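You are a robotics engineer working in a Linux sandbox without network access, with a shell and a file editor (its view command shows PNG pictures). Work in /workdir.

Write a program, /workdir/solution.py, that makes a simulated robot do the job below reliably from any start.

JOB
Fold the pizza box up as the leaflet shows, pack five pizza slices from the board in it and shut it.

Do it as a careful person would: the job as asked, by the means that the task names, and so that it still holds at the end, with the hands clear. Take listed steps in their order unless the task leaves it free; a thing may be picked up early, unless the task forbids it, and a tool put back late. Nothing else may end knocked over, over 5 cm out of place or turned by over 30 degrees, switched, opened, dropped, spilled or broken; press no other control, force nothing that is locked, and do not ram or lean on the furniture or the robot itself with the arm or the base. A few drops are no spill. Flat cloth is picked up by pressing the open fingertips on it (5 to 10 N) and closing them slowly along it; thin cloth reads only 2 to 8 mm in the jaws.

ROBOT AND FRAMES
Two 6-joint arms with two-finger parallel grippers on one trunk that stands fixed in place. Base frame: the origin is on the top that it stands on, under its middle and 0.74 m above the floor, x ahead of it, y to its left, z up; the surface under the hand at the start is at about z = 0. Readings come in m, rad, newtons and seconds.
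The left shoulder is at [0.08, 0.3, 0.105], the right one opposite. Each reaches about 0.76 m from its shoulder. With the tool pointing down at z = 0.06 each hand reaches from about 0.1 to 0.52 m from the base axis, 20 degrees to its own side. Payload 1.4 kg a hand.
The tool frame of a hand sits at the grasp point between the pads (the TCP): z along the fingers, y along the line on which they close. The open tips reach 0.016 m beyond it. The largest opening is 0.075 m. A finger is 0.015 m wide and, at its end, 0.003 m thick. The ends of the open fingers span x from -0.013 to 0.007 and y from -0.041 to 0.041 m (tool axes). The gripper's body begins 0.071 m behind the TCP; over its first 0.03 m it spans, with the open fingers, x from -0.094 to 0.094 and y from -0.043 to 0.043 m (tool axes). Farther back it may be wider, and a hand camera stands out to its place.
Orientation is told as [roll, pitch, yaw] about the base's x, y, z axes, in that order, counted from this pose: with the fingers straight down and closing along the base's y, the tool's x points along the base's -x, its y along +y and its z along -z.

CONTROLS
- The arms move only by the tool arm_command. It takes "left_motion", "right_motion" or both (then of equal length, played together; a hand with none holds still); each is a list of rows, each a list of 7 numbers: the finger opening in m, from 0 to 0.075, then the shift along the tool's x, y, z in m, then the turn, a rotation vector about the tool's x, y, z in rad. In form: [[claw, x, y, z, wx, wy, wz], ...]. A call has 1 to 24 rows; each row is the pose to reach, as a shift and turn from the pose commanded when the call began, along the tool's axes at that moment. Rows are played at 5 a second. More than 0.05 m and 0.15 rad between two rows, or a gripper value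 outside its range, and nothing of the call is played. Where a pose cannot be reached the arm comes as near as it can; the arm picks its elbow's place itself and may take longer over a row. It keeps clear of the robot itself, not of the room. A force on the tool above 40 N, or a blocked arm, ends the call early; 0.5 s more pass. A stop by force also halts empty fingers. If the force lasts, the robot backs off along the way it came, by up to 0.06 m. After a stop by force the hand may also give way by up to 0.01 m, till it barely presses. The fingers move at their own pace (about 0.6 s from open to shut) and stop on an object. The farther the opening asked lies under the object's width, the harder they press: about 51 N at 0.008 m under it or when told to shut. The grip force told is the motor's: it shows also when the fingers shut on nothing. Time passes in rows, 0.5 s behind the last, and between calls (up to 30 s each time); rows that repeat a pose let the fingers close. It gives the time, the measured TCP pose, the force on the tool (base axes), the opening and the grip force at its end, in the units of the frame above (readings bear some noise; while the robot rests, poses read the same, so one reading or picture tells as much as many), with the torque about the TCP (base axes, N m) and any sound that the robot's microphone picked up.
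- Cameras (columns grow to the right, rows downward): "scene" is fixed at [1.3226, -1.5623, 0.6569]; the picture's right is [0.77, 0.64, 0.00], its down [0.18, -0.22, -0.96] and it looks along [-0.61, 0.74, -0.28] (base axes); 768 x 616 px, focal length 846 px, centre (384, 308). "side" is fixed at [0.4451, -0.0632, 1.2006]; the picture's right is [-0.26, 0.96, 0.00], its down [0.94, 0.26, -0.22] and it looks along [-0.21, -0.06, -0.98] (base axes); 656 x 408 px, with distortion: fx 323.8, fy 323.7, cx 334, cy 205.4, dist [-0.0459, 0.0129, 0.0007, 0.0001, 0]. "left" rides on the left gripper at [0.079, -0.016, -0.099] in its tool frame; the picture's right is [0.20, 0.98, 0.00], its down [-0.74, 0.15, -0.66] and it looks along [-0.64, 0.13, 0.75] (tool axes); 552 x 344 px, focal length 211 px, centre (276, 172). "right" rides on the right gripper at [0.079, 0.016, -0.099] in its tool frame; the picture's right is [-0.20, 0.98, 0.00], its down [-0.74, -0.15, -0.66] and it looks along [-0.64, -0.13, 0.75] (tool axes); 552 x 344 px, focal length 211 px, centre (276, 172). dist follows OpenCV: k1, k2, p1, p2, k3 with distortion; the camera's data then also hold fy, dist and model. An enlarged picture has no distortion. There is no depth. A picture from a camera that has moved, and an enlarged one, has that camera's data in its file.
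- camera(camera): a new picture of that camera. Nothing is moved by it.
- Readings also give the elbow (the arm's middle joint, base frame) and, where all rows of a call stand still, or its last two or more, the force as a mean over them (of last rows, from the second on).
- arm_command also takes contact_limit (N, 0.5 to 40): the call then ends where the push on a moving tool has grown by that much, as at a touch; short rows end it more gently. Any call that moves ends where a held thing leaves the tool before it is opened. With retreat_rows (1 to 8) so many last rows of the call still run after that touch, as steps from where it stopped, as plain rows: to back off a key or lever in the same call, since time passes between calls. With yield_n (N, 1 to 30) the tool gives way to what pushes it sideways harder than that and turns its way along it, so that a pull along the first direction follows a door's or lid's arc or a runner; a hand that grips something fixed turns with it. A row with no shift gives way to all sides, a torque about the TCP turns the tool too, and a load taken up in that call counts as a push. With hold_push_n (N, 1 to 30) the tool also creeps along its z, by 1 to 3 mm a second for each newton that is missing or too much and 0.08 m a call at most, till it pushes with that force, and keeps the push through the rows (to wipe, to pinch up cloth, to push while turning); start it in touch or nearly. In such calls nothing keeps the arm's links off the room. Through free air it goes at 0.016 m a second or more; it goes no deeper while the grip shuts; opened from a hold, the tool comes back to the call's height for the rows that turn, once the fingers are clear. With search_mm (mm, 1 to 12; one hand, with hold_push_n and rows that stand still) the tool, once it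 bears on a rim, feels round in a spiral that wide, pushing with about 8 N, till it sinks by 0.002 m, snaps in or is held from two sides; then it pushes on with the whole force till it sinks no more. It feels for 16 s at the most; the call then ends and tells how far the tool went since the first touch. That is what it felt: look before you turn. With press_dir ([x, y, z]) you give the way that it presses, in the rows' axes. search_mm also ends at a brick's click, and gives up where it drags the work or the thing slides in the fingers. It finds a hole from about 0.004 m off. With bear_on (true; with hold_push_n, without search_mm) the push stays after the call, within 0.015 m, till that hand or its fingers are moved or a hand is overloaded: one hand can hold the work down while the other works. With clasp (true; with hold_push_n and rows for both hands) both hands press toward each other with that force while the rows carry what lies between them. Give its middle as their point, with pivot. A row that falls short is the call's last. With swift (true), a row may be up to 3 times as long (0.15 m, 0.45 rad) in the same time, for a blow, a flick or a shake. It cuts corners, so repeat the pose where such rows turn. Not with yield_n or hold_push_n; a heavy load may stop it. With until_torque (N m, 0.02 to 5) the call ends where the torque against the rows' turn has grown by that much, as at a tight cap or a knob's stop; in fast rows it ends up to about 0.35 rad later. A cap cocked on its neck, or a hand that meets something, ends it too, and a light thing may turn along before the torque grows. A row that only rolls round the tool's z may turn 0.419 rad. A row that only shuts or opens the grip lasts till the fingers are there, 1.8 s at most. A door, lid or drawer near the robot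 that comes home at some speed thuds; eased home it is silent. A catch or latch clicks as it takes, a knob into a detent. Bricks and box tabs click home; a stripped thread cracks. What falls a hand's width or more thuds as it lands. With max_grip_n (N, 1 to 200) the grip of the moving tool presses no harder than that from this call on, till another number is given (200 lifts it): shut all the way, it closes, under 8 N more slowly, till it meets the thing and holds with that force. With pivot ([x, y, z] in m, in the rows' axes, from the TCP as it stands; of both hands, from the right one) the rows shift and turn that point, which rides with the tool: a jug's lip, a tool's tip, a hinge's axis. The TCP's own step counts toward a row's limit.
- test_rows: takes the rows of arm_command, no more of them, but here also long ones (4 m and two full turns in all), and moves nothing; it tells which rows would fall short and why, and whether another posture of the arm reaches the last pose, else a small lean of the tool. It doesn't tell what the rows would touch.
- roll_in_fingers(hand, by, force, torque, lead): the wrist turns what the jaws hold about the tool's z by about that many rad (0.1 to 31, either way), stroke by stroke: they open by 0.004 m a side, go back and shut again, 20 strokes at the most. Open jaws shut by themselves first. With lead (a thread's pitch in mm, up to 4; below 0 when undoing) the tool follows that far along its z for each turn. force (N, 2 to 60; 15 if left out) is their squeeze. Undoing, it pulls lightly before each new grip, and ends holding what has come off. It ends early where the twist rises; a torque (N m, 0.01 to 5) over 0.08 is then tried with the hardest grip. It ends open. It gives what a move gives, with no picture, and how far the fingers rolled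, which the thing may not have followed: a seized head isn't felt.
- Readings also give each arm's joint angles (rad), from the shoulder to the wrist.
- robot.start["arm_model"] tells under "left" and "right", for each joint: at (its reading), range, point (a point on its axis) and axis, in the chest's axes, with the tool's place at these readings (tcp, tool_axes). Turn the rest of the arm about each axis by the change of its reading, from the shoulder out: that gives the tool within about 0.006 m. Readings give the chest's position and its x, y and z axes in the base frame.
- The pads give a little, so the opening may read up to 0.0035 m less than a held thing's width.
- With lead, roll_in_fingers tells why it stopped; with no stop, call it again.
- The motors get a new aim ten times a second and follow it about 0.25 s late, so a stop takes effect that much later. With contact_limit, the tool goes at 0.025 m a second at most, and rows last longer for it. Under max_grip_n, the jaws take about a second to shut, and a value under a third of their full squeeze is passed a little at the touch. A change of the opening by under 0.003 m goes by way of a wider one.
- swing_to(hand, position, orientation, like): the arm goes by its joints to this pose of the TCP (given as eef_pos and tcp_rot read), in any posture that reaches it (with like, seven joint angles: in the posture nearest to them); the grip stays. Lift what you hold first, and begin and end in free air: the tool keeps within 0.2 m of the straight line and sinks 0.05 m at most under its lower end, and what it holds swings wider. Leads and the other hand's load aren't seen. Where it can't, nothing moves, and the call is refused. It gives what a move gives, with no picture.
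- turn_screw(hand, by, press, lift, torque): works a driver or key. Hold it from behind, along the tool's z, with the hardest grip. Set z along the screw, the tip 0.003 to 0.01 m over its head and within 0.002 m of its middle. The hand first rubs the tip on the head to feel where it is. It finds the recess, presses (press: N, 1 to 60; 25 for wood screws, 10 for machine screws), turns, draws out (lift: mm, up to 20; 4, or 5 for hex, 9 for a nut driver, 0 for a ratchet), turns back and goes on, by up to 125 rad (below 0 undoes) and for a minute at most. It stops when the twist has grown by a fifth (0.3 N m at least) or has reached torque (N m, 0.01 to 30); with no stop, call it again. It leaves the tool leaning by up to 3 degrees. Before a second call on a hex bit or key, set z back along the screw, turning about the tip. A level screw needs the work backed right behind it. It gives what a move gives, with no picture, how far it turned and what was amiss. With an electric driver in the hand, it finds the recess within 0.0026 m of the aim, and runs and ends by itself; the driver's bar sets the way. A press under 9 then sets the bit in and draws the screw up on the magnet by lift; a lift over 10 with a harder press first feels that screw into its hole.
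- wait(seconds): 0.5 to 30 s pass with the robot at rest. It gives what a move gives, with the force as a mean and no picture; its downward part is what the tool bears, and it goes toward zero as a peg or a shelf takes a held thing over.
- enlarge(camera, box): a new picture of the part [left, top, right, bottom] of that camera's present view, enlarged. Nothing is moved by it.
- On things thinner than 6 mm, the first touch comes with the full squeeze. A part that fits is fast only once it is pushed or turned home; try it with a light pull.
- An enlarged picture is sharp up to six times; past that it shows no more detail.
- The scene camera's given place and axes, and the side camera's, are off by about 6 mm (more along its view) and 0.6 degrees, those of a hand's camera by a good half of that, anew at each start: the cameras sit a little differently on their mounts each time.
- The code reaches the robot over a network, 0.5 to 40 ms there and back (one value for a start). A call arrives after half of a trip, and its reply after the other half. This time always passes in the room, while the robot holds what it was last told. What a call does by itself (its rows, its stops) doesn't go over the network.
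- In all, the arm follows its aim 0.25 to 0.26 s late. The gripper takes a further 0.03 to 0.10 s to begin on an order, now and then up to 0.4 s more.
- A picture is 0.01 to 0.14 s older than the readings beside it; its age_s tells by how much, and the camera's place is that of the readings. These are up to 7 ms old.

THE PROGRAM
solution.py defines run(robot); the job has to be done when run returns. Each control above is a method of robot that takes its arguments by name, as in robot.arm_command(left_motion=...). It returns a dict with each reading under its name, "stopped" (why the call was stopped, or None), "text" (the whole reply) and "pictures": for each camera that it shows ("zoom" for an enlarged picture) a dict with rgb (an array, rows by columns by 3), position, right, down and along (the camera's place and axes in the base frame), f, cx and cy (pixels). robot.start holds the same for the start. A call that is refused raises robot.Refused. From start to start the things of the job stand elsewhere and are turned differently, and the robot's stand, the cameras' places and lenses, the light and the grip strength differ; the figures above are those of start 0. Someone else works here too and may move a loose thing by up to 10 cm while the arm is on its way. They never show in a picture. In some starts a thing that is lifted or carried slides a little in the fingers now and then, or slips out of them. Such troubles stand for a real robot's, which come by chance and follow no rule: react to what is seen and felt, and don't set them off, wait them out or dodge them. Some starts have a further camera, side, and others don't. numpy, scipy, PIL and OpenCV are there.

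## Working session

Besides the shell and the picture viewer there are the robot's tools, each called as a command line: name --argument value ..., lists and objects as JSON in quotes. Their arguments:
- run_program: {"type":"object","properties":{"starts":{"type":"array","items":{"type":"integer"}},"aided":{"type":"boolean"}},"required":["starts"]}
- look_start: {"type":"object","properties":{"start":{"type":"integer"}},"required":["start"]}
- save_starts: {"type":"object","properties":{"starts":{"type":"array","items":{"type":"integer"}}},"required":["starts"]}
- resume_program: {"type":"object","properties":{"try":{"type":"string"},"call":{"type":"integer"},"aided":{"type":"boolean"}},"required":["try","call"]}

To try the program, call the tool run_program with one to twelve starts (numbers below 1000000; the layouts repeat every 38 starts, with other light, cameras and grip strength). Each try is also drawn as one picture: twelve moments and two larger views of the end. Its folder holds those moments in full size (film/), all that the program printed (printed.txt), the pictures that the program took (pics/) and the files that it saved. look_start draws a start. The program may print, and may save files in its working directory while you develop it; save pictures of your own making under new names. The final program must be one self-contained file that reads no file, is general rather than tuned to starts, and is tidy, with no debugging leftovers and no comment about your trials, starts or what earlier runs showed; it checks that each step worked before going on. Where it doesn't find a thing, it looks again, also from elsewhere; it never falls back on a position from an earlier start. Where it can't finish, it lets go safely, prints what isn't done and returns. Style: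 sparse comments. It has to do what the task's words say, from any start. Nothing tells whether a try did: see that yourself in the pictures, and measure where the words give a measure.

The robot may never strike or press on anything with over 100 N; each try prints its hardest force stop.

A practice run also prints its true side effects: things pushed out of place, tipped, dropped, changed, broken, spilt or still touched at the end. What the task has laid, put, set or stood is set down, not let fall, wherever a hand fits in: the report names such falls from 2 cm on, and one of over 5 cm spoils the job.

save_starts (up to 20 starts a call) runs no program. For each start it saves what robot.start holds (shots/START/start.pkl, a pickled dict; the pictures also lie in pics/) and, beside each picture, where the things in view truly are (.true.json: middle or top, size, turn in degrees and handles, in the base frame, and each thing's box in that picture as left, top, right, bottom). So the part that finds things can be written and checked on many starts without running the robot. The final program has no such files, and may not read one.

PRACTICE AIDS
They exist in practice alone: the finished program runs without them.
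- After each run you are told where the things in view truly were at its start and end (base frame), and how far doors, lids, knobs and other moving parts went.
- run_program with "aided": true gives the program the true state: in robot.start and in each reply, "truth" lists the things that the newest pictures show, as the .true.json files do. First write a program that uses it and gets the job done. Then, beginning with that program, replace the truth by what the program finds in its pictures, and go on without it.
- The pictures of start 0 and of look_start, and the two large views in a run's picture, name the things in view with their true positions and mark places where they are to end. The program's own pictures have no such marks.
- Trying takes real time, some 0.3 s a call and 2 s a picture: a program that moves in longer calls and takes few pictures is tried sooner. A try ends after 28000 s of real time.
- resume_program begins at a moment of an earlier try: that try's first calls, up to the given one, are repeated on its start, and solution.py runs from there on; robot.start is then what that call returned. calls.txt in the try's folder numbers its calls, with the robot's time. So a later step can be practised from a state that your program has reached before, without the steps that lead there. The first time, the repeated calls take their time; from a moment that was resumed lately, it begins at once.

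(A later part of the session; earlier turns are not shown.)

```bash
cd /workdir && cat src/geom.py src/card.py src/ops.py
```

```text
import collections
import contextlib
import functools
import itertools
import math
import re

import cv2
import numpy as np
from scipy import linalg, ndimage, optimize, sparse, spatial
from scipy.sparse import csgraph
from scipy.spatial.transform import Rotation

X, Y, Z = np.eye(3)
DOWN = np.diag([-1.0, 1.0, -1.0])
rad, deg = math.radians, math.degrees


def vec(*a):
    return np.array(a, float)


def unit(v):
    return v / np.linalg.norm(v)


def turn(axis, angle):
    return Rotation.from_rotvec(np.asarray(axis, float) * angle).as_matrix()


def rotvec(R):
    return Rotation.from_matrix(R).as_rotvec()


def pose(p=(0, 0, 0), R=None):
    T = np.eye(4)
    T[:3, 3] = p
    if R is not None:
        T[:3, :3] = R
    return T


def inv(T):
    return pose(-T[:3, :3].T @ T[:3, 3], T[:3, :3].T)


def apply(T, p):
    p = np.asarray(p, float)
    return p @ np.swapaxes(T[..., :3, :3], -1, -2) + (T[..., :3, 3] if p.ndim == 1 else T[..., None, :3, 3])


def about(point, axis, angle):
    R = turn(axis, angle)
    return pose(point - R @ point, R)


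def shifted(T, d):
    return pose(T[:3, 3] + d, T[:3, :3])


def blend(A, B, s):
    w = rotvec(B[:3, :3] @ A[:3, :3].T)
    return pose(A[:3, 3] + s * (B[:3, 3] - A[:3, 3]), turn(w, s) @ A[:3, :3])


def gap(A, B):
    return np.linalg.norm(A[:3, 3] - B[:3, 3]), np.linalg.norm(rotvec(B[:3, :3] @ A[:3, :3].T))


def wrap(a):
    return (a + math.pi) % (2 * math.pi) - math.pi


def flat_pose(x, y, yaw):
    return pose((x, y, 0), turn(Z, yaw))


def yaw_of(T):
    return math.atan2(T[1, 0], T[0, 0])


def axes(z, y):
    z = unit(np.asarray(z, float))
    y = unit(y - (y @ z) * z)
    return np.column_stack([np.cross(y, z), y, z])


# The blank in its own frame, in mm: x runs from the lid to the front wall, y across, z up.
THICK = 0.003


def _mirror(half):
    return half + [(x, -y) for x, y in reversed(half)]


def _panels():
    rows = [
        ('base', None, (0, 0), Z, _mirror([(-79, 126.5), (79, 126.5)])),
        ('front', 'base', (79, 0), -Y, _mirror([(79, 127.9), (128.1, 127.9)])),
        ('rim', 'front', (128.1, 0), -Y, _mirror([(128.1, 123.7), (134.8, 123.7)])),
        ('inner', 'rim', (134.8, 0), -Y, _mirror([(134.8, 123.7), (181.8, 120.5), (181.8, 87.3), (184.9, 85.3),
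                                                  (184.9, 54.7), (181.8, 52.7)])),
        ('back', 'base', (-79, 0), Y, _mirror([(-128.2, 126.7), (-79, 126.7)])),
        ('lid', 'back', (-128.2, 0), Y, _mirror([(-276.2, 122.5), (-128.2, 122.5)])),
        ('flap', 'lid', (-276.2, 0), Y, _mirror([(-317.5, 104.5), (-276.2, 116.5)])),
    ]
    for s, t in ((1, '+'), (-1, '-')):
        for name, parent, (x, y), axis, outline in [
            ('side', 'base', (0, 126.5), s * X, [(-76.4, 126.5), (-76.4, 175.7), (76.4, 175.7), (76.4, 126.5)]),
            ('ear', 'side' + t, (75.8, 0), -Y, [(75.8, 130.6), (75.8, 173.9), (115.4, 173.9), (135.5, 163.9), (135.5, 130.6)]),
            ('heel', 'side' + t, (-75.8, 0), Y, [(-132.2, 130.6), (-132.2, 163.9), (-112.4, 173.9), (-75.8, 173.9), (-75.8, 130.6)]),
            ('wing', 'lid', (0, 122.2), s * X, [(-269.5, 122.2), (-260, 163.3), (-180, 163.3), (-162.3, 154.6), (-145.8, 141.7),
                                                (-136, 130.5), (-134.3, 122.2)]),
        ]:
            rows.append((name + t, parent, (x, s * y), axis, [(a, s * b) for a, b in outline][::s]))
    return {name: dict(parent=parent, point=vec(x / 1000, y / 1000, THICK / 2), axis=axis, outline=np.array(outline) / 1000)
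            for name, parent, (x, y), axis, outline in rows}


PANELS = _panels()
NAMES = list(PANELS)
FOLDS = NAMES[1:]
SLOTS = [np.array([(70, 51.8 * s), (74.8, 51.8 * s), (74.8, 88.6 * s), (70, 88.6 * s)])[::s] / 1000 for s in (1, -1)]


def panel_frames(folds):
    """Where each panel's flat coordinates lie in the box frame, for these fold angles (rad)."""
    out = {'base': np.eye(4)}
    for name in FOLDS:
        p = PANELS[name]
        out[name] = out[p['parent']] @ about(p['point'], p['axis'], folds.get(name, 0.0))
    return out


def inside(outline, xy):
    a, b = outline, np.roll(outline, -1, 0)
    x, y = xy[:, :1], xy[:, 1:2]
    rise = np.where(b[:, 1] == a[:, 1], 1e-12, b[:, 1] - a[:, 1])
    cross = ((a[:, 1] > y) != (b[:, 1] > y)) & (x < a[:, 0] + (y - a[:, 1]) * (b[:, 0] - a[:, 0]) / rise)
    return cross.sum(1) % 2 == 1


def _edge_marks(step=0.005):
    """Points along all cuts and creases: panel, place, outward normal, and the fold that a crease belongs to."""
    marks = []
    for i, (name, p) in enumerate(PANELS.items()):
        others = [n for n in FOLDS if n == name or PANELS[n]['parent'] == name]
        for outline in [p['outline']] + (SLOTS if name == 'base' else []):
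            for a, b in zip(outline, np.roll(outline, -1, 0)):
                length = np.linalg.norm(b - a)
                normal = vec(a[1] - b[1], b[0] - a[0]) / length
                n = round(length / step)
                for k in range(n):
                    m = a + (b - a) * (k + 0.5) / n
                    fold = -1
                    for o in others:
                        q = PANELS[o]
                        near = abs(np.cross(q['axis'], vec(*m, 0) - q['point'])[2]) < 0.001
                        partner = PANELS[q['parent'] if o == name else o]['outline']
                        if near and inside(partner, (m + 0.0015 * normal)[None])[0]:
                            fold = FOLDS.index(o)
                    marks.append((i, *m, *normal, fold))
    marks = np.array(marks)
    return marks[:, 0].astype(int), marks[:, 1:3], marks[:, 3:5], marks[:, 5].astype(int)


MARK_PANEL, MARK_XY, MARK_NORMAL, MARK_FOLD = _edge_marks()


# The ways to work the card, all in the box's frame. Angles are in degrees here.
WIDTH = {'side': 0.0492, 'wing': 0.0411, 'flap': 0.0413, 'inner': 0.0537}
PLACES = {'side': (0, -0.04, 0.04), 'wing': (-0.215, -0.235, -0.195), 'flap': (0, -0.04, 0.04, -0.08, 0.08),
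          'inner': (0, -0.035, 0.035, -0.07, 0.07)}


def kind(name):
    return name.rstrip('+-')


def sign(name):
    return -1 if name[-1] == '-' else 1


def frames_at(angles):
    return panel_frames({name: rad(a) for name, a in angles.items()})


def span(a, b, step):
    return np.linspace(a, b, 2 + int(abs(b - a) / step))


def toward(angle):
    return vec(math.cos(rad(angle)), 0, math.sin(rad(angle)))


def behind(edge, spot, normal):
    """Where a fingertip has to be to bear on a panel at the spot, or with its pad on the panel's edge."""
    return spot - max(0, (spot - edge) @ normal) * normal


class Move:
    """Steps played in one go, which leave these angles. With feel, a touch-down. With aside, the other hand's fingertips go to
    these places (x, z). With pinches, card has to be in the jaws at the end. The moves `again` follow till the readings pass the test."""

    def __init__(self, *steps, feel=None, aside=(), pinches=False, leaves=None, till=None, again=(), **options):
        self.steps, self.feel, self.aside, self.leaves, self.options = steps, feel, aside, leaves or {}, options
        self.pinches, self.till, self.again = pinches, till, again


class Way:
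    """One way to do a job: its moves, what speaks against it, the spots that need the table under them, and the card's sweep."""

    def __init__(self, *moves, cost=0.0, ground=(), sweep=(), hands=HANDS, pitch=None):
        self.hands, self.pitch = hands, pitch
        self.moves, self.cost, self.ground, self.sweep = moves, cost, np.reshape(ground, (-1, 3)), np.reshape(sweep, (-1, 4))
        self.steps = [s for m in moves for s in m.steps]
        self.Ts = np.array([s.T for s in self.steps])
        self.spans = np.array([s.span for s in self.steps])


def outline_balls(angles, names, radius):
    frames = frames_at(angles)
    points = [apply(frames[n], np.insert(MARK_XY[MARK_PANEL == NAMES.index(n)][::4], 2, 0, 1)) for n in names]
    return np.insert(np.vstack(points), 3, radius, 1)


@functools.cache
def panel_sweep(name):
    names = [n + name[-1] for n in ('ear', 'heel')] if kind(name) == 'side' else [name]
    return np.vstack([outline_balls({name: a}, names, 0.002) for a in (30, 60, 100, 140)])


class Crease:
    """A place on a crease that lies on the table, with one fingertip inside of it and one outside."""

    def __init__(self, name, s, flip):
        panel = PANELS['rim' if name == 'inner' else name]
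        self.along, self.out = panel['axis'], np.cross(Z, panel['axis'])
        self.point = panel['point'] * (1, 1, 0) + s * np.abs(self.along)
        self.width, self.flip = WIDTH[kind(name)], flip

    def step(self, inside, roll, width, jaw=None, press=0, lift=0.0, push=0):
        anchor = self.point - inside * self.out + (THICK + lift) * Z
        R = turn(self.along, rad(roll)) @ axes(-Z, self.flip * self.out)
        return Step(tip_pose(anchor, R, -self.flip * width / 2), width if jaw is None else jaw, -press * Z - push * self.out, anchor, width)

    def across(self, inside, roll, bite):
        s = min(0.99, (inside * math.sin(rad(roll)) + bite) / self.width)
        return inside * math.cos(rad(roll)) + self.width * math.sqrt(1 - s * s)


def lever(name, s, flip, rest, dip, top=48):
    """One fingertip pins the card inside the crease; the other squeezes the panel's edge and rolls it up."""
    c = Crease(name, s, flip)
    bite = c.width * math.sin(rad(max(0, rest)))
    inside = min(0.028, 0.07 - c.width * math.cos(rad(rest)))
    first = np.interp(rest, (3, 12), (-dip, -0.5))
    press, grip = (OPT.get('press', 25), OPT.get('grip', 16)) if rest < 12 else (22, 13)

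    def rolled(roll):
        r = max(0, roll)
        return c.step(inside, roll, c.across(inside, roll, bite), 0, press * (1 - r / 150), 0.003 * math.sin(rad(r)), 6 - r / 10)

    last = c.across(inside, top, bite)
    return Way(Move(c.step(inside, first, OPEN, lift=0.02 + bite)),
               Move(c.step(inside, first, OPEN), feel=(0, -flip * OPEN / 2, TIP)),
               Move(c.step(inside, first, OPEN, press=press)),
               Move(rolled(first), rest=2, max_grip_n=grip),
               Move(*map(rolled, np.r_[np.arange(first, 9, OPT.get('rate', 3))[1:], np.linspace(9, top, OPT.get('late', 7))]), rest=1),
               Move(c.step(inside, top, last, OPEN, 3), c.step(inside, top - 10, OPEN, lift=0.004), c.step(inside, 15, OPEN, lift=0.01),
                    c.step(0.01, 0, OPEN, lift=0.06)),
               cost=abs(dip - 3.3) / 4, ground=[c.point - inside * c.out, c.point + c.width * c.out], sweep=panel_sweep(name))


def press_over(name, s, flip, rest, top, roll):
    """One fingertip pins the card; the other presses a raised panel nearly flat, so that it springs back to upright."""
    c = Crease(name, s, flip)
    inside = min(c.width - 0.006, 0.067 - c.width * math.cos(rad(rest)))
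    most = min(top, roll + deg(math.acos((OPT.get('spare', 0.0) - inside * math.cos(rad(roll))) / c.width)))
    bite = c.width * math.sin(rad(rest))
    first, last = c.across(inside, roll, bite), inside * math.sin(rad(most)) / math.sin(rad(most - roll)) + 0.001

    def at(r, width, press):
        return c.step(inside, r, width, press=press, lift=0.003 * math.sin(rad(r)))

    return Way(Move(c.step(inside, 0, OPEN, lift=0.02 + bite)),
               Move(c.step(inside, 0, OPEN), feel=(0, -flip * OPEN / 2, TIP)),
               Move(at(0, c.across(inside, 0, bite), 12), *[at(r, c.across(inside, r, bite), 18 - r / 8) for r in span(0, roll, 7)[1:]],
                    *[at(roll, w, 12) for w in span(first, last, 0.005)[1:]], max_grip_n=OPT.get('crush', 25), rest=OPT.get('linger', 8)),
               Move(*[at(roll * (1 - k), last + k * (0.066 - last), 6) for k in np.linspace(0, 1, 10)[1:]],
                    c.step(inside - 0.008, 0, OPEN, lift=0.005), c.step(inside - 0.008, 0, OPEN, lift=c.width + 0.012),
                    leaves={name: sprung(most - 14)}),
               cost=(top - most) / 20 + roll / 100, ground=[c.point - inside * c.out], sweep=panel_sweep(name))


def flatten(name, s, flip, rest, top):
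    """One fingertip pins the card beyond a raised panel's reach; the other lays the panel flat, so that it springs back to square."""
    c = Crease(name, s, flip)
    inside = c.width + 0.004

    def at(angle, press, share=1.0):
        root = vec(inside, 0, -THICK / 2) + THICK / 2 * toward(angle - 90)
        spot, edge = root + OPT.get('arm', 0.75) * c.width * toward(angle), root + c.width * toward(angle)
        roll = share * deg(math.atan2(spot[2], spot[0]))
        return c.step(inside, roll, max(spot @ toward(roll), edge @ toward(roll)), press=press, lift=0.003 * math.sin(rad(roll)))

    return Way(Move(c.step(inside, 0, OPEN, lift=0.015 + c.width)),
               Move(c.step(inside, 0, OPEN), feel=(0, -flip * OPEN / 2, TIP)),
               Move(*[at(rest, 14, k) for k in (0, 0.3, 0.6)], *[at(a, np.interp(a, (120, 165), (14, OPT.get('flat', 20)))) for a in span(rest, top, 9)],
                    max_grip_n=30, rest=6),
               Move(*[at(a, 8) for a in span(top, 75, 15)[1:]], at(70, 4, 0.5), c.step(inside - 0.008, 0, OPEN, lift=0.005),
                    c.step(inside - 0.008, 0, OPEN, lift=c.width + 0.012), leaves={name: sprung(top - 8)}),
               ground=[c.point - inside * c.out], sweep=panel_sweep(name))


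def sprung(angle):
    """Where a crease comes to rest after it was bent this far."""
    return 0.59 * (angle - 15)


def turn_ear(name, flip, lean, side, now, top):
    """Pinches an ear from above and turns it in past square, so that it springs back to square."""
    end, out = np.sign(PANELS[name]['point'][0]), sign(name)
    R = turn(Z, rad(lean)) @ axes(-out * Y, flip * Z)
    grip = tip_pose(vec(end * (0.1198 if R[0, 0] * end > 0 else 0.1108), out * 0.161, THICK / 2), R)

    def at(angle, jaw=0.0, lift=0.0, wall=np.clip(side, 78, 82)):
        T = frames_at({'side' + name[-1]: wall, name: angle})[name] @ grip
        return Step(shifted(T, -lift * T[:3, 2]), jaw, span=max(jaw, THICK))

    rest = max(now, 0.55 * top)
    return Way(Move(at(now, 0.04, 0.035, side)),
               Move(at(now, 0.04, 0, side), rest=1),
               Move(at(now, 0, 0, side), rest=4, max_grip_n=OPT.get('pinch', 40), pinches=True),
               Move(*map(at, span(now, top, 8)), rest=OPT.get('dwell', 6), leaves={name: top}),
               Move(*map(at, span(top, rest, 8)[1:]), at(rest, 0.025), at(rest, 0.025), at(rest, 0.025, 0.04), leaves={name: rest}),
               cost=abs(lean) / 40)


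FINGER_EDGE = np.vstack([np.linspace((x0, 0, 0), (x1, 0, -0.048), 25) for x0, x1 in ((0.0065, 0.007), (-0.004, -0.052))])


def tuck(name, flip, pitch, side, now, top):
    """The inner finger sweeps an ear round. Then the jaws squeeze it against its side wall, so that it springs back to square."""
    end, out = np.sign(PANELS[name]['point'][0]), sign(name)
    R = turn(Y, rad(pitch)) @ axes(-Z, flip * out * Y)
    edge = FINGER_EDGE @ R.T
    lead = (-end * edge[edge[:, 2] < 0.019, 0]).max()
    arm, wall, first = 0.03, 0.1265 + 0.042 * math.cos(rad(side)), min(now, 75) - 25

    def at(ahead, inner, outer, lift=0.0, push=0.0):
        tip = vec(end * (0.0758 + ahead + lead), out * inner, 0.028 + lift)
        return Step(tip_pose(tip, R, -flip * (outer - inner) / 2), outer - inner, -out * push * Y)

    def sweep(e, lift=0.0, hinge=None):
        radius = np.interp(e, (0, 60, 115), (0.044 - 0.6 * lead, 0.042, arm))
        hinge = hinge or np.interp(e, (first, first + 35, 115), (wall + 0.008, 0.131, 0.128))
        c, s = math.cos(rad(e)), math.sin(rad(e))
        inner = hinge - radius * s
        outer = max(inner + 0.02, np.interp(e, (95, 125), (wall + 0.013, 0.134)))
        return at(radius * c + 0.0015 * s, inner, outer, lift, np.interp(e, (5, 25, 50, 75), (0, 2, 2, 0)) * (now < 20))

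    jaw = THICK + arm * math.tan(rad(180 - top))
    squeeze = [at(-arm, 0.106 + k * (0.022 - jaw), 0.132 - 0.004 * k) for k in np.linspace(0, 1, 4)]
    return Way(Move(sweep(first, 0.036)),
               Move(sweep(first), *map(sweep, span(first, 125, 11)[1:]), squeeze[0], pace=0.015, rest=1, max_grip_n=OPT.get('nip', 15)),
               Move(*squeeze[1:], rest=7, leaves={name: top}),
               Move(at(-arm, 0.104, wall + 0.01), at(-arm, 0.1, wall + 0.014), *map(sweep, (100, 80)), sweep(62, 0, wall + 0.008),
                    sweep(62, 0.036, wall + 0.008), pace=0.018, leaves={name: sprung(top)}),
               cost=0.8 + abs(pitch) / 50 + 60 * (lead - 0.007))


def wall_spot(front, curl, reach, s):
    """A spot on the outside of the inner wall."""
    bend = min(0.85 * curl, 45 + curl / 4)
    return apply(frames_at({'front': front, 'rim': bend, 'inner': curl - bend})['inner'], (0.1348 + reach, s, 0))


def raise_front(s, flip, front, curl, tilt):
    """The shut fingers scoop the inner wall's edge up and swing it on round the front wall's crease."""
    R = axes(toward(270 - tilt), flip * toward(-tilt))

    def step(tip, push=0, up=0):
        return Step(tip_pose(tip, R, -flip * 0.003), 0, -push * X + up * Z)

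    def swung(by):
        crease = vec(0.079, s, 0)
        return crease + turn(-Y, rad(by)) @ (tips[-1] - crease)

    edge, most = wall_spot(front, curl, 0.047, s), OPT.get('swing', 38)
    start = vec(edge[0] + 0.014, s, max(0.006 * math.sin(rad(tilt)), edge[2] - 0.022))
    tips = np.array([wall_spot(front + k * (41 - front), curl + k * max(0, 35 - curl), 0.047, s) for k in np.linspace(0, 1, 9)]) - (0.003, 0, 0.02)
    tips[:, 2] = np.maximum(tips[:, 2], start[2] + 0.001)
    return Way(Move(step(start + 0.04 * toward(90 - tilt) + 0.02 * Z)),
               Move(step(start), feel=(0, flip * 0.003, TIP) if start[2] < 0.0031 else None),
               Move(step(start + 0.001 * Z), *[step(tip, 5, 4 - k / 2) for k, tip in enumerate(tips)], pace=0.01, rest=1),
               Move(*[step(swung(by), 5) for by in span(0, most, 6)[1:]], pace=0.01, rest=6),
               Move(*[step(swung(by), max(0, by / 8)) for by in span(most, -10, 12)[1:]], step(swung(-10) + 0.035 * X + 0.01 * Z),
                    step(swung(-10) + 0.04 * X + 0.04 * Z), pace=0.02, leaves={'front': 35}),
               cost=(30 - tilt) / 30, ground=[vec(0.07, s, 0), start])


def lock_front(s, flip, front, curl, tilt):
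    """The leading fingertip pushes the front wall against the held side and rides the inner wall over and down.
    Then the jaws pinch both walls and work the tabs over the floor till they click."""
    def step(tip, tilt, width, push=0, press=0, jaw=None):
        R = axes(toward(270 - tilt), flip * toward(-tilt))
        return Step(tip_pose(tip, R, -flip * width / 2), width if jaw is None else jaw, -push * X - press * Z, tip, width)

    def spot(f, c, reach=None):
        root, tip = wall_spot(f, c, 0, s), wall_spot(f, c, reach or np.interp(c, (100, 135), (0.03, 0.04)), s)
        return root + (tip - root) * (min(1, (0.077 - root[2]) / (tip[2] - root[2])) if tip[2] > 0.077 else 1)

    def pushing(f, off=0.0):
        lean = np.interp(f, (60, 88), (tilt, 0))
        tip = behind(wall_spot(f, curl, 0.048, s), spot(f, curl, 0.03 - 0.012 * bent), toward(193 - lean)) + (0.003 + off) * toward(90 * bent)
        return step(tip, lean, wide, *((0, 0) if off else (np.interp(f, (front, 90), (1, 5)) + 3 * bent, 12 * bent)))

    def folding(c):
        c = max(c, curl + 12 * bent)
        tip, lean = spot(90, c) + np.interp(c, (60, 90), (0.002, 0)) * X, np.interp(c, (110, 150), (0, -5))
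        width = min(wide, np.interp(c, (80, 100, 130), (0.06, 0.02, 0)) + (vec(0.0805, s, 0.052) - tip) @ toward(-lean))
        return step(tip, lean, width, np.interp(c, (60, 120), (5, 3)), np.interp(c, (min(curl, 55), 60, 120, 160), (2, 10, 10, 4)))

    def pinch(lean=0, press=0):
        return step(home, lean, 0.01, 2, press, 0)

    def rock(press, grip):
        return Move(*[pinch(lean, press) for lean in (0, -15, -15, 5, 5, -15, -15, 5, 5, 0)], rest=1, max_grip_n=grip)

    wide, bent, curl = 0.056, np.interp(curl, (55, 90), (0, 1)), min(curl, 120)
    front = min(front - 12 * (1 - bent), 55 + 25 * bent)
    start, home = pushing(front, 0.022), spot(90, 180)
    sweep = [(*wall_spot(90, c, 0.05, v), 0.006) for c in range(0, 180, 15) for v in (-0.12, -0.1, 0.1, 0.12)]
    down = [folding(c) for c in span(100, 135, 6)[1:]]
    ease = Move(*map(folding, (120, 105, 90, 76, 76, 76, 84, 92, 92, 80, 80, 88, 96, 100, 100)), *down, rest=1)
    return Way(Move(Step(shifted(start.T, 0.04 * Z), wide)),
               Move(start, rest=1),
               Move(*map(pushing, span(front, 90, 6)), pace=0.008, rest=2, max_grip_n=200),
               Move(*map(folding, span(min(curl + 5, 70), 75, 6)), pace=0.005, rest=1),
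               Move(*map(folding, (80, 84, 88, 92, 92, 80, 80, 88, 96, 96, 84, 84, 92, 96, 100)), pace=0.005, rest=2),
               Move(*down, rest=1, till=lambda reply, hand: reply[hand + '_force'][2] < 18, again=[ease] * 3),
               Move(*map(folding, span(135, 160, 7)[1:]), rest=1),
               Move(pinch(-5), rest=5, till=lambda reply, hand: reply['clicks'] >= 2,
                    again=[rock(0, 200), rock(8, 14), rock(0, 30), rock(10, 8), rock(10, 200), rock(8, 14)]),
               Move(pinch(), *[step(home - 0.012 * X + z * Z, 0, 0.034) for z in (0, 0, 0, 0.06)], max_grip_n=200),
               cost=(20 - tilt) / 30 + abs(s) * 5, ground=[vec(0.07, s, 0)], sweep=sweep)


# Where each slice is lowered across the box, and where it is then slid to.
BERTHS = [(0.075,), (0.018, 0.041), (-0.075,), (-0.018, -0.041), (0.0,)]
PITCHES = (0, 15, -15, 28, -28)


def slice_grip(pitch, flip):
    return tip_pose(vec(0, 0, 0.009), axes(-Z, flip * X) @ turn(Y, rad(pitch)))


def lay_slice(berth, pitch, flip, hands):
    """Sets a slice down. Before the last one, the fingers open between its neighbours to make room."""
    def at(v, lift, jaw=0.0, width=0.038):
        return Step(pose((-0.003, v, THICK + lift), turn(Z, math.pi / 2)) @ slice_grip(pitch, flip), jaw, span=max(jaw, width))

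    path = BERTHS[berth]
    loose = 0.047 if path == BERTHS[-1] else 0.05
    moves = [Move(at(path[0], 0.07)),
             Move(at(path[0], 0.028), rest=1),
             Move(*[at(v, 0.002) for v in path for _ in range(2)], at(path[-1], 0), pace=0.008, rest=1),
             Move(*[at(path[-1], 0, loose)] * 3, at(path[-1], 0.03, loose), at(path[-1], 0.03 if path == BERTHS[-2] else 0.07, loose), pace=0.015)]
    if path == BERTHS[-2]:
        moves += [Move(at(0, 0.03, 0.006, 0), at(0, 0.03, 0.006, 0), at(0, 0, 0.006, 0), pace=0.012, rest=1),
                  Move(*[at(0, 0, jaw, 0) for jaw in (0.015, 0.024, 0.033, 0.041, 0.049, 0.049, 0.049, 0.035)], at(0, 0.07, 0.035), pace=0.02)]
    return Way(*moves, cost=abs(pitch) / 40, ground=[vec(0, path[0], 0)], hands=hands, pitch=pitch)


def lid_angles(total, rest=(0, 0)):
    """How the back wall's crease and the lid's share a turn, from where they rest."""
    most = max(24, rest[1] + 28)
    lid = max(total - 88, rest[1] + (most - rest[1]) * np.clip((total - sum(rest)) / (88 + most - sum(rest)), 0, 1) ** 2)
    return {'back': total - lid, 'lid': lid}


@functools.cache
def lid_sweep(top):
    return np.vstack([outline_balls({**lid_angles(total), 'flap': 65, 'wing+': 88, 'wing-': 88}, ('lid', 'flap', 'wing+', 'wing-'), 0.002)
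                      for total in span(12, top, 8)])


def raise_lid(wing, flip, first, top, pitches):
    """Pinches a wing lightly, so that it can turn in the fingers, and raises the back wall and the lid by it."""
    def at(total, jaw=0, back=0.0):
        pin = apply(frames_at({**lid_angles(total), wing: 90})[wing], (-0.213, sign(wing) * 0.15, THICK / 2))
        up = toward(90 - np.interp(total, (0, top), pitches))
        return Step(tip_pose(pin + (back - 0.009) * up, axes(-up, flip * Y)), jaw)

    rest = max(first, 0.5 * (top - 25))
    return Way(Move(at(first, 0.04, 0.04)),
               Move(at(first, 0.04), rest=1),
               Move(at(first), rest=4, max_grip_n=15, pinches=True),
               Move(*map(at, span(first, top, 6)[1:]), rest=6, leaves=lid_angles(top)),
               Move(*map(at, span(top, rest, 8)[1:]), at(rest, 0.036), at(rest, 0.036), at(rest, 0.036, 0.05), leaves={'back': rest, 'lid': 0}),
               cost=(95 - top) / 25 + abs(pitches[0]) / 100, sweep=lid_sweep(top))


# The fingertips that keep the box from sliding while the lid is swung over, and their way from there round the flap (x, z).
STOP = (0.0845, 0.03)
STEER = [(0.105, 0.035), (0.108, 0.09), (0.088, 0.083), (0.074, 0.074), (0.064, 0.071), (0.056, 0.07)]


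def shut_lid(s, flip, rest, tilts, lean):
    """The rear finger swings the lid over; the other hand steers the flap in behind the front wall."""
    def lid_spot(total, reach):
        return apply(frames_at(lid_angles(total, rest))['lid'], (-0.1282 - reach, s, 0))

    def pushing(total, force=2, off=0.0):
        tilt = np.interp(total, (40, 100, 150), tilts)
        R = turn(X, -flip * rad(lean)) @ turn(Y, -rad(tilt)) @ axes(-Z, flip * X)
        rear = behind(lid_spot(total, 0.1495), lid_spot(total, np.interp(total, (60, 95), (0.123, 0.1))), toward(tilt))
        rear -= np.interp(total, (0, 60), (0.012, 0)) * Z
        rear += max(0, 0.004 - rear[2]) * Z + off * toward(np.interp(total, (90, 150), (180, 110)))
        return Step(tip_pose(rear, R, -flip * OPEN / 2), OPEN, force * toward(90 - total), rear)

    first = min(sum(rest), 150)
    near = pushing(first, 0, 0.022)
    return Way(Move(Step(shifted(near.T, -0.05 * near.T[:3, 2]), OPEN)),
               Move(near, rest=1),
               Move(*map(pushing, span(first, max(first, 120), 6)), pace=0.018, leaves=lid_angles(120)),
               Move(*[pushing(t, 3) for t in span(max(first, 120), OPT.get('ajar', 159), 5)[1:]], pace=0.01, rest=2),
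               Move(aside=STEER, pace=0.008, rest=2),
               Move(pushing(167, 5), pace=0.004, rest=2),
               Move(aside=[(0.075, 0.072), (0.115, 0.085)], pace=0.012),
               Move(pushing(174, 9), pushing(180, OPT.get('home', 12)), pace=0.004, rest=OPT.get('stay', 15)),
               Move(pushing(180, 0), pushing(180, 0, 0.012), pace=0.003, rest=2),
               Move(pushing(180, 0, 0.06), leaves=lid_angles(180)),
               cost=abs(lean) / 40 + abs(s) * 5 + (25 - tilts[0]) / 40, sweep=lid_sweep(160))
```

```bash
cd /workdir && cat src/plan.py
```

```text
CELL = 0.015
PRESSES = [(turn(Y, -rad(lean)) @ turn(X, rad(side)) @ turn(Z, rad(roll)) @ DOWN, math.hypot(lean, side) / 60 + abs(roll) / 500)
           for lean, side in ((0, 0), (12, 0), (24, 0), (34, 0), (0, 25), (0, -25), (20, 25), (20, -25)) for roll in (0, 50, -50, 95, -95)]
AROUND = np.stack(np.meshgrid(*[np.arange(-0.9, 0.9, CELL)] * 2, indexing='ij'), -1)


def lookup(raster, corner, cell, xy):
    i = np.clip(np.round((xy - corner) / cell).astype(int), 0, np.array(raster.shape) - 1)
    return raster[i[..., 0], i[..., 1]]


def stand_map(chain, paths):
    """For each place of an arm's foot in the box's frame: how far it is inside the region whence one of the paths is in reach."""
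    feet = AROUND.reshape(-1, 2)
    good = np.zeros(len(feet), bool)
    for Ts in paths:
        left = np.nonzero(~good & (np.linalg.norm(feet - Ts[0, :2, 3], axis=1) < 0.7))[0]
        for T in Ts[np.unique(np.linspace(0, len(Ts) - 1, 12).astype(int))]:
            d = T[:2, 3] - feet[left]
            ahead = np.zeros((len(left), 4, 4))
            c, s = (d / (np.linalg.norm(d, axis=1, keepdims=True) + 1e-9)).T[..., None]
            ahead[:, 0], ahead[:, 1], ahead[:, 2] = c * T[0] + s * T[1], c * T[1] - s * T[0], T[2]
            ahead[:, :2, 3] = chain.base + np.outer(np.linalg.norm(d, axis=1), (1, 0))
            left = left[chain.joints(ahead)[1] > 0.1]
        good[left] = True
    good = good.reshape(AROUND.shape[:2])
    return (ndimage.distance_transform_edt(good) - 0.5) * CELL


class Job:
    """One step of the work: the ways to do it, the panels that the hand is meant to touch, and how the box is held."""

    def __init__(self, name, rank, angles, after, make, busy=(), hold=None, picks=None):
        self.name, self.rank, self.angles, self.after = name, rank, dict(angles), after
        self.make, self.busy, self.hold, self.picks = make, busy, hold, picks
        self.on_wall = hold in ('side', 'stop')
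        self.folds = {n: rad(a) for n, a in angles.items()}

    def grips(self):
        if self.hold == 'stop':
            return stops()
        return wall_grips(self.angles, (0, 12, -12, 24, -24, 35, -35), True)

    def ways(self):
        card = Space(card_slabs(np.eye(4), self.folds, [*self.busy, *lying(self.folds)]))
        ways = []
        for way in self.make():
            free = card.clearance(hand_balls(way.Ts, way.spans)).min()
            way.cost += 100 * max(0, 0.008 - free)
            if free > -0.002:
                ways.append(way)
        return ways


def wall_grips(angles, leans=(0,), sides_only=False):
    """Pinches from above on the walls that stand: pose at rest, pose upright, and cost."""
    out, places = [], (0, 0.012, -0.015, -0.03) if sides_only else PLACES['side']
    folds = {name: rad(a) for name, a in angles.items()}
    for name, places in (('side+', places), ('side-', places), ('front', () if sides_only else (0, -0.07, 0.07))):
        if angles[name] > (85 if name == 'front' else 40):
            along = PANELS[name]['axis']
            across = np.cross(Z, along)
            pinched = ['front', 'rim', 'inner', 'ear+', 'ear-'] if name == 'front' else [name]
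            others = Space(card_slabs(np.eye(4), folds, pinched + lying(folds)))
            upright, height = (88, 0.022) if sides_only else (90, 0.027)
            for s, flip, lean in itertools.product(places, (1, -1), leans):
                foot = PANELS[name]['point'] + s * np.abs(along) - 0.003 * across * (name == 'front')
                R = turn(along, rad(upright - 90)) @ turn(across, rad(lean)) @ axes(-Z, flip * across)
                Ts = np.array([tip_pose(foot + turn(along, rad(a)) @ across * height, R) for a in (angles[name], upright)])
                free = others.clearance(hand_balls(Ts, 0.045)).min()
                if free > 0.005:
                    out.append((*Ts, abs(lean) / 40 + abs(s) + 50 * max(0, 0.012 - free)))
    return out


def stops():
    """Shut fingers that lean against the front wall: pose near it, pose at it, and cost."""
    out = []
    for s, flip, tilt, lean in itertools.product((0, 0.025, -0.025, 0.05, -0.05), (1, -1), (38, 50), (0, 15, -15, 30, -30)):
        T = tip_pose(vec(STOP[0], s, STOP[1]), turn(Y, rad(tilt)) @ turn(X, rad(lean)) @ axes(-Z, flip * X))
        out.append((shifted(T, 0.012 * X), T, abs(lean) / 60 + 6 * abs(s) + (tilt - 38) / 60))
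    return out


class Hands(Rig):
    """Chooses hands and postures for the jobs, and keeps the arms clear of things and of each other."""

    def __init__(self, robot):
        super().__init__(robot)
        self.site = None
        self.holding = None
        self.maps = {}
        self.tries = collections.Counter()
        self.strains, self.balks = collections.Counter(), collections.Counter()
        self.dice = np.random.default_rng(0)

    def space(self, hand):
        w, arm = self.world, self.balls(other(hand)) + (0, 0, 0, 0.012)
        return Space([TABLE_SLAB] + card_slabs(w.box(), w.folds()) + self.site.slabs(), np.vstack([POST_BALLS, arm]))

    def route(self, hand, step, load=None):
        jaw = max(step.span, self.width(hand))
        return free_path(self.world.chain[hand], self.space(hand), self.posture(hand), self.posture(hand, step.T), jaw, load)

    def travel(self, hand, step, load=None):
        chain = self.world.chain[hand]
        if not self.synced[hand]:
            self.swing(hand, self.aim[hand].T)
        route = self.route(hand, step, load)
        if route is None:
            raise Snag('no free path')
        steps = [Step(T, step.jaw) for T in chain.forward(joint_path(route, 0.13))[1:]]
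        self.move(hand, *steps, pace=0.045 if load is None else 0.03, rest=1, **({} if load is not None else {'max_grip_n': 200}))

    def sweep(self, hand, job, way, box):
        """The balls of the arm along this way and the room that it has, if it is in reach and clear of things."""
        wary = min(2, self.balks[job.name])
        q, room = self.world.reach(hand, box @ way.Ts)
        if room.min() > 0.05 + 0.04 * wary and (self.site.support(apply(box, way.ground)) > 0.008).all():
            balls = arm_balls(self.world.chain[hand], q, way.spans)
            if (Space(self.site.slabs()).clearance(balls).min() > 0.003 and Space(balls=POST_BALLS).clearance(balls).min() > 0.018 + 0.012 * wary
                    and Space(self.site.slabs(), POST_BALLS).clearance(carried(box, way.sweep)).min(initial=1) > 0.002):
                return balls, room.min()

    def holds(self, hand, job, box):
        """The poses in which this hand could hold the box: approach, hold and cost."""
        if job.on_wall:
            return [(box @ rest, box @ up, cost) for rest, up, cost in job.grips]
        out = []
        for spot in job.hold:
            p = apply(box, (*spot, THICK))
            d = p[:2] - self.world.chain[hand].base
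            if self.site.support(p) > 0.015 and np.linalg.norm(d) < 0.62:
                facing = turn(Z, math.atan2(d[1], d[0]))
                for R, cost in PRESSES:
                    T = tip_pose(p, facing @ R)
                    out.append((T, T, cost + 0.3 * (abs(spot[0]) > 0.079)))
        return out

    def find_hold(self, hand, job, box, balls, sweep):
        """The best hold for this hand that keeps out of the way of the other one and the card: cost, approach and hold."""
        avoid, card = Space(balls=balls), Space(balls=carried(box, sweep))
        if self.holding == hand and not job.on_wall and self.aim[hand].wrench.any() and box is self.here:
            spot = apply(inv(box) @ self.aim[hand].T, (0, 0, TIP))[:2]
            if (np.linalg.norm(np.array(job.hold) - spot, axis=1).min() < 0.02
                    and min(space.clearance(self.balls(hand)).min() for space in (avoid, card)) > 0.015):
                return -0.5, None, None
        holds = self.holds(hand, job, box)
        if not holds:
            return None
        near, Ts, cost = (np.array(a) for a in zip(*holds))
        shifts = [box[:3, :3] @ vec(x - STOP[0], 0, z - STOP[1]) for x, z in STEER[1::4]] if job.hold == 'stop' else [0.045 * Z]
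        q, room = self.world.reach(hand, Ts)
        ok = np.nonzero((room > 0.1) & np.all([self.world.reach(hand, pose(d) @ Ts)[1] > 0.05 for d in shifts], 0))[0]
        if not len(ok):
            return None
        arm = arm_balls(self.world.chain[hand], q[ok], 0.0)
        free = Space(card_slabs(box, job.folds, lying(job.folds)) + self.site.slabs()).clearance(arm)[:, FINGERS * job.on_wall:].min(1)
        free = np.min([free, card.clearance(arm).min(1), Space(balls=POST_BALLS).clearance(arm).min(1) - 0.015], 0)
        apart = np.min([avoid.clearance(arm)] + [avoid.clearance(arm + (*d, 0)) + 0.004 for d in shifts], (0, 2))
        cost = cost[ok] + 40 * np.maximum(0, 0.02 - free) + 30 * np.maximum(0, 0.035 - apart) + 100 * (np.minimum(free, apart) < 0.005)
        i = np.argmin(cost)
        return (cost[i], near[ok[i]], Ts[ok[i]]) if cost[i] < 50 else None

    def choose(self, jobs, box=None):
        """The best job, hand, way and hold with the box at this place, or None."""
        self.here = self.world.box()
        box = self.here if box is None else box
        options = [(way.cost + 4 * max(0, 0.25 - found[1]) + 0.3 * (hand == self.holding) + self.tries[job.name] * self.dice.uniform(0, 0.8),
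                    job, hand, way, found[0])
                   for job in jobs for way in job.ways for hand in way.hands for found in [self.sweep(hand, job, way, box)] if found]
        best = None
        for cost, job, hand, way, balls in sorted(options, key=lambda o: o[0])[:20]:
            if best and cost - 0.5 > best[0]:
                break
            hold = self.find_hold(other(hand), job, box, balls, way.sweep) if job.hold else (0, None, None)
            if hold and (not best or cost + hold[0] < best[0]):
                best = (cost + hold[0], job, hand, way, balls, hold[1:])
        return best and best[1:]

    def let_go(self):
        if self.holding:
            hand, self.holding = self.holding, None
            T, jaw = self.aim[hand].T, 0.035 * (self.width(hand) > 0.0008)
            self.move(hand, *[Step(T, jaw)] * 3, Step(shifted(T, 0.045 * Z), jaw))

    def make_room(self, hand, balls):
        """Takes this hand out of the way of the balls, if it is in it."""
        avoid, chain = Space(balls=balls), self.world.chain[hand]
        if avoid.clearance(self.balls(hand)).min() > 0.03:
            return
        outward = 1 if hand == 'left' else -1
        Ts = np.array([pose(np.r_[chain.base, 0.135] + r * turn(Z, a)[:, 0], turn(Z, a) @ DOWN)
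                       for a in outward * np.radians([-40, -20, 0, 20, 40, 60]) for r in (0.2, 0.28, 0.35)])
        q = chain.joints(Ts)[0]
        parked = arm_balls(chain, q, 0.03)
        free = np.minimum(avoid.clearance(parked), self.space(hand).clearance(parked) + 0.02).min(1)
        for best in np.argsort(0.005 * np.abs(q - self.posture(hand)).sum(1) - np.minimum(free, 0.06))[:5]:
            if self.route(hand, Step(Ts[best], self.aim[hand].jaw)):
                return self.travel(hand, Step(Ts[best], self.aim[hand].jaw))

    def take_hold(self, hand, near, T, how):
        jaw = 0.045 if how == 'side' else 0.0
        above = Step(shifted(near, 0.04 * Z), jaw)
        self.make_room(other(hand), arm_balls(self.world.chain[hand], self.world.reach(hand, [above.T, T])[0], jaw))
        self.travel(hand, above)
        self.holding = hand
        if how == 'side':
            self.move(hand, Step(near, jaw), Step(T, 0), rest=5, max_grip_n=40)
            if self.width(hand) < 0.0008:
                raise Snag('no wall in the fingers')
        elif how == 'stop':
            self.move(hand, Step(near, 0), Step(T, 0), pace=0.015, rest=1)
        else:
            self.feel(hand, Step(T, 0), (0, 0, TIP), THICK, 15)

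    def picks(self, piece):
        """For each hand and pitch of the tool, the best way to pick this slice: cost, slice and tool pose."""
        others = Space([TABLE_SLAB] + [slab for slab in self.site.slabs() if slab[0] is not piece], POST_BALLS)
        middle, out = vec(0, 0, 0.012), {}
        options = [(abs(tilt) / 10 + abs(yaw) / 15, pitch, piece @ about(middle, Y, rad(tilt)) @ about(middle, Z, rad(yaw)) @ slice_grip(pitch, flip))
                   for tilt in (0, 12, -12) for yaw in (0, 12, -12, 20, -20) for pitch in PITCHES for flip in (1, -1)]
        Ts = np.array([T for _, _, T in options])
        for hand in HANDS:
            q, room = self.world.reach(hand, Ts)
            room = np.minimum(room, self.world.reach(hand, pose(0.05 * Z) @ Ts)[1] + 0.03)
            for i in np.nonzero(room > 0.06)[0]:
                cost, pitch, T = options[i]
                cost += 4 * max(0, 0.25 - room[i])
                if cost < out.get((hand, pitch), [9])[0] and others.clearance(arm_balls(self.world.chain[hand], q[i], 0.064)).min() > 0.002:
                    out[hand, pitch] = (cost, piece, T)
        best = min([cost for cost, _, _ in out.values()], default=0)
        return {key: pick for key, pick in out.items() if pick[0] < best + 1.5}

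    def fetch(self, hand, piece, T, pitch):
        """Picks the slice up. Gives its shape in the tool's frame, as balls."""
        above = shifted(T, 0.05 * Z)
        self.make_room(other(hand), arm_balls(self.world.chain[hand], self.world.reach(hand, [above, T])[0], OPEN))
        self.travel(hand, Step(above, 0.066))
        T = self.check_slice(hand, piece) @ inv(piece) @ T
        above = shifted(T, 0.05 * Z)
        self.move(hand, Step(shifted(T, 0.02 * Z), 0.066), Step(T, 0.066), pace=0.012, rest=1)
        self.move(hand, Step(T, 0), rest=3, max_grip_n=OPT.get('bite', 6.5))
        if not 0.028 < self.width(hand) < 0.049:
            raise Snag('no slice in the fingers')
        self.carrying = hand
        self.site.slices = [other_piece for other_piece in self.site.slices if other_piece is not piece]
        self.move(hand, Step(above, 0, span=0.042), pace=0.015)
        centres = apply(inv(slice_grip(pitch, 1)), [(x, y, 0.01) for x in (-0.011, 0.011) for y in np.linspace(-0.043, 0.043, 5)])
        return np.insert(centres, 3, 0.012, 1)

    def perform(self, job, hand, way, balls, hold):
        if not job.hold or hold[0] is not None:
            self.let_go()
            if job.hold:
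                self.take_hold(other(hand), *hold, job.hold)
            else:
                self.make_room(other(hand), np.vstack([balls.reshape(-1, 4), carried(self.world.box(), way.sweep)]))
        load = self.fetch(hand, *job.picks[hand, way.pitch][1:], way.pitch) if job.picks else None
        self.travel(hand, way.steps[0].placed(self.world.box()), load)
        box, self.clicks = self.check_box(hand), 0
        for move in way.moves[1:]:
            if move.steps and move.steps[0].jaw > 0.04:
                self.carrying = None
            try:
                self.play(hand, move, box, 0.88 ** min(2, self.strains[job.name]))
            except Snag as snag:
                self.strains[job.name] += 'force' in str(snag)
                self.balks[job.name] += 'reach' in str(snag)
                raise
            for name, angle in move.leaves.items():
                self.world.assume(self.world.index(name), rad(angle), 0.1)

    def play(self, hand, move, box, vigour):
        steps = [s.placed(box, vigour) for s in move.steps]
        if move.aside:
            T = inv(box) @ self.aim[other(hand)].T
            tip = apply(T, (0, 0, TIP))
            self.move(other(hand), *[Step(box @ shifted(T, vec(x, tip[1], z) - tip), 0) for x, z in move.aside], **move.options)
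        elif move.feel is None:
            self.move(hand, *steps, **move.options)
            if move.pinches and self.width(hand) < 0.0008:
                raise Snag('no card in the fingers')
            for again in move.again:
                if not move.till(self.now, hand):
                    self.play(hand, again, box, vigour)
        else:
            height = apply(steps[0].T, move.feel)[2]
            box[2, 3] += self.feel(hand, steps[0], move.feel, THICK if height > 0.0025 else 0.0)

    def margins(self, key, paths, places):
        """For each hand, how far the box could be off from each place (x, y, heading) with one of the paths in reach."""
        if key not in self.maps:
            self.maps[key] = stand_map(self.world.chain['left'], paths())
        return np.array([lookup(self.maps[key], AROUND[0, 0], CELL, seen_from(places, self.world.chain[h].base)) for h in HANDS])

    def job_margin(self, job, places):
        work = np.full((2, len(places)), -1.0)
        for pitch, hands in {way.pitch: way.hands for way in job.ways}.items():
            rows = [HANDS.index(hand) for hand in hands]
            margins = self.margins((job.name, pitch), lambda: [way.Ts for way in job.ways if way.pitch == pitch], places)
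            work[rows] = np.maximum(work, margins)[rows]
        if job.on_wall:
            grips = lambda: [T[None] for _, T, cost in job.grips if cost < 0.7]
            work = np.minimum(work, self.margins(job.hold, grips, places)[::-1])
        elif job.hold:
            d = np.array([np.linalg.norm(seen_from(places, self.world.chain[h].base)[:, None] - job.hold, axis=2) for h in HANDS])
            work = np.minimum(work, np.minimum(0.55 - d, d - 0.17).max(2)[::-1])
        ground = job.ways[0].ground[:, :2] if job.ways else []
        return np.min([work.max(0)] + [self.site.support(spread(places, p)) for p in ground], 0)

    def footing(self, places, folds):
        """The room to spare that the box has at each place: to the table's edge, the board, the stand and the arms' feet."""
        points = np.vstack([apply(T, np.insert(MARK_XY[MARK_PANEL == i][::4], 2, 0, 1)) for i, T in enumerate(panel_frames(folds).values())])
        free = np.column_stack([self.site.support(places[:, :2]) - 0.08, np.ones((len(places), 3))])
        for p in points[np.argsort(-np.linalg.norm(points[:, :2], axis=1))]:
            rows = np.nonzero(free.min(1) > -0.06)[0]
            free[rows, 1:] = np.minimum(free[rows, 1:], self.site.room(spread(places[rows], p[:2]), p[2]))
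        return free

    def relocate(self, jobs, ready):
        """Drags the box by one of its walls to where the most of the coming jobs can be done."""
        w = self.world
        x, y, heading = w.x[:3]
        grid = np.stack(np.meshgrid(x + 0.02 * np.arange(-int((x - 0.08) / 0.02), (0.6 - x) / 0.02),
                                    y + 0.02 * np.arange(-int((y + 0.6) / 0.02), (0.6 - y) / 0.02),
                                    heading + np.radians(np.arange(0, 360, 10)), indexing='ij'), -1)
        places = grid.reshape(-1, 3)
        origin = np.argmin(np.abs(places - w.x[:3]).sum(1))
        free = self.footing(places, w.folds())
        nodes = np.nonzero((free >= np.minimum(0, free[origin] - 0.003)).all(1))[0]
        places, free, origin = places[nodes], free[nodes], np.searchsorted(nodes, origin)
        grips = [g for g in wall_grips(ready[0].angles) if g[2] < 0.03]
        if not grips:
            raise Snag('no wall to drag the box by')
        usable = np.vstack([self.margins(up.round(2).tobytes(), lambda: [np.array([up, shifted(up, 0.045 * Z)])], places)
                            for _, up, _ in grips]) > 0
        effort, before = csgraph.dijkstra(drag_graph(grid.shape[:3], nodes, free, usable), directed=False, indices=origin, return_predecessors=True)
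        margin = np.array([self.job_margin(job, places) for job in jobs])
        score, chain = np.zeros(len(places)), np.ones(len(places), bool)
        for rank in sorted({job.rank for job in jobs}):
            group = margin[[job.rank == rank for job in jobs]]
            score += chain * ((group > 0.012) * (1 + 10 * np.minimum(group, 0.045))).sum(0)
            chain &= (group > 0.012).all(0)
        first = margin[[job in ready for job in jobs]].max(0)
        score += 30 * np.minimum(first, 0.03) + 25 * np.minimum(free, 0.025).sum(1) - effort[:len(places)] / 25
        score[first <= 0] = -np.inf
        score[origin] = -np.inf
        for _ in range(30):
            goal = np.argmax(score)
            if score[goal] == -np.inf:
                break
            if self.choose(ready, flat_pose(*places[goal])):
                route = [goal]
                while route[-1] != origin:
                    route.append(before[route[-1]])
                layer, index = np.divmod(route[::-1], len(places))
                end = 1 + np.argmax(layer[1:] != layer[1])
                grip, hand = divmod(layer[1] - 1, 2)
                return self.drag(HANDS[hand], grips[grip], places[index[1:end]], free[index[1:end]])
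            score[np.linalg.norm((places - places[goal]) * (1, 1, 0.15), axis=1) < 0.03] = -np.inf
        raise Snag('no place for the box')

    def drag(self, hand, grip, places, free):
        near, up, _ = grip
        places = np.column_stack([places[:, :2], np.unwrap(places[:, 2])])

        def line(a, b):
            return np.linspace(a, b, 2 + int(np.linalg.norm((b - a) * (1, 1, 0.2)) / 0.02))

        route, i = [], 0
        while i < len(places) - 1:
            for j in range(len(places) - 1, i, -1):
                part = line(places[i], places[j])
                reach = self.world.reach(hand, [flat_pose(*p) @ up for p in part])[1]
                if reach.min() > 0.08 and (self.footing(part, self.world.folds()) >= np.minimum(0.01, free[i:j + 1].min(0)) - 0.003).all():
                    break
            route, i = route + [flat_pose(*p) for p in part[1:]], j
        self.let_go()
        Ts = [box @ up for box in route]
        self.make_room(other(hand), arm_balls(self.world.chain[hand], self.world.reach(hand, Ts)[0], 0.0))
        box = self.world.box()
        self.take_hold(hand, box @ near, box @ up, 'side')
        self.move(hand, *[Step(T, 0) for T in Ts], pace=0.02, twist=0.1, rest=1)
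        self.world.put_box(route[-1])
        self.let_go()
        return hand


def seen_from(places, point):
    d = (complex(*point) - (places[:, 0] + 1j * places[:, 1])) * np.exp(-1j * places[:, 2])
    return np.column_stack([d.real, d.imag])


def spread(places, point):
    d = complex(*point) * np.exp(1j * places[:, 2])
    return places[:, :2] + np.column_stack([d.real, d.imag])


def drag_graph(shape, nodes, free, usable):
    """Layer 0 holds the places with the box let go; each further layer the places with one grip on it."""
    n = len(nodes)
    number = np.full(shape, -1)
    number.ravel()[nodes] = np.arange(n)
    number = np.pad(np.pad(number, ((1, 1), (1, 1), (0, 0)), constant_values=-1), ((0, 0), (0, 0), (1, 1)), 'wrap')
    at = np.array(np.unravel_index(nodes, shape)) + 1
    toll = 1 + (60 * np.maximum(0, 0.012 - free) + 300 * np.maximum(0, -free)).sum(1)
    edges = []
    for layer, ok in enumerate(usable, 1):
        a = np.nonzero(ok)[0]
        edges.append((a, layer * n + a, np.full(len(a), 6.0)))
        for step in list(itertools.product((-1, 0, 1), repeat=3))[:13]:
            b = number[tuple(at[:, a] + np.array(step)[:, None])]
            both = (b >= 0) & ok[b]
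            edges.append((layer * n + a[both], layer * n + b[both], 0.25 * np.linalg.norm(step) * (toll[a[both]] + toll[b[both]])))
    a, b, cost = (np.concatenate(e) for e in zip(*edges))
    return sparse.csr_matrix((cost, (a, b)), shape=(n * (len(usable) + 1),) * 2)
```

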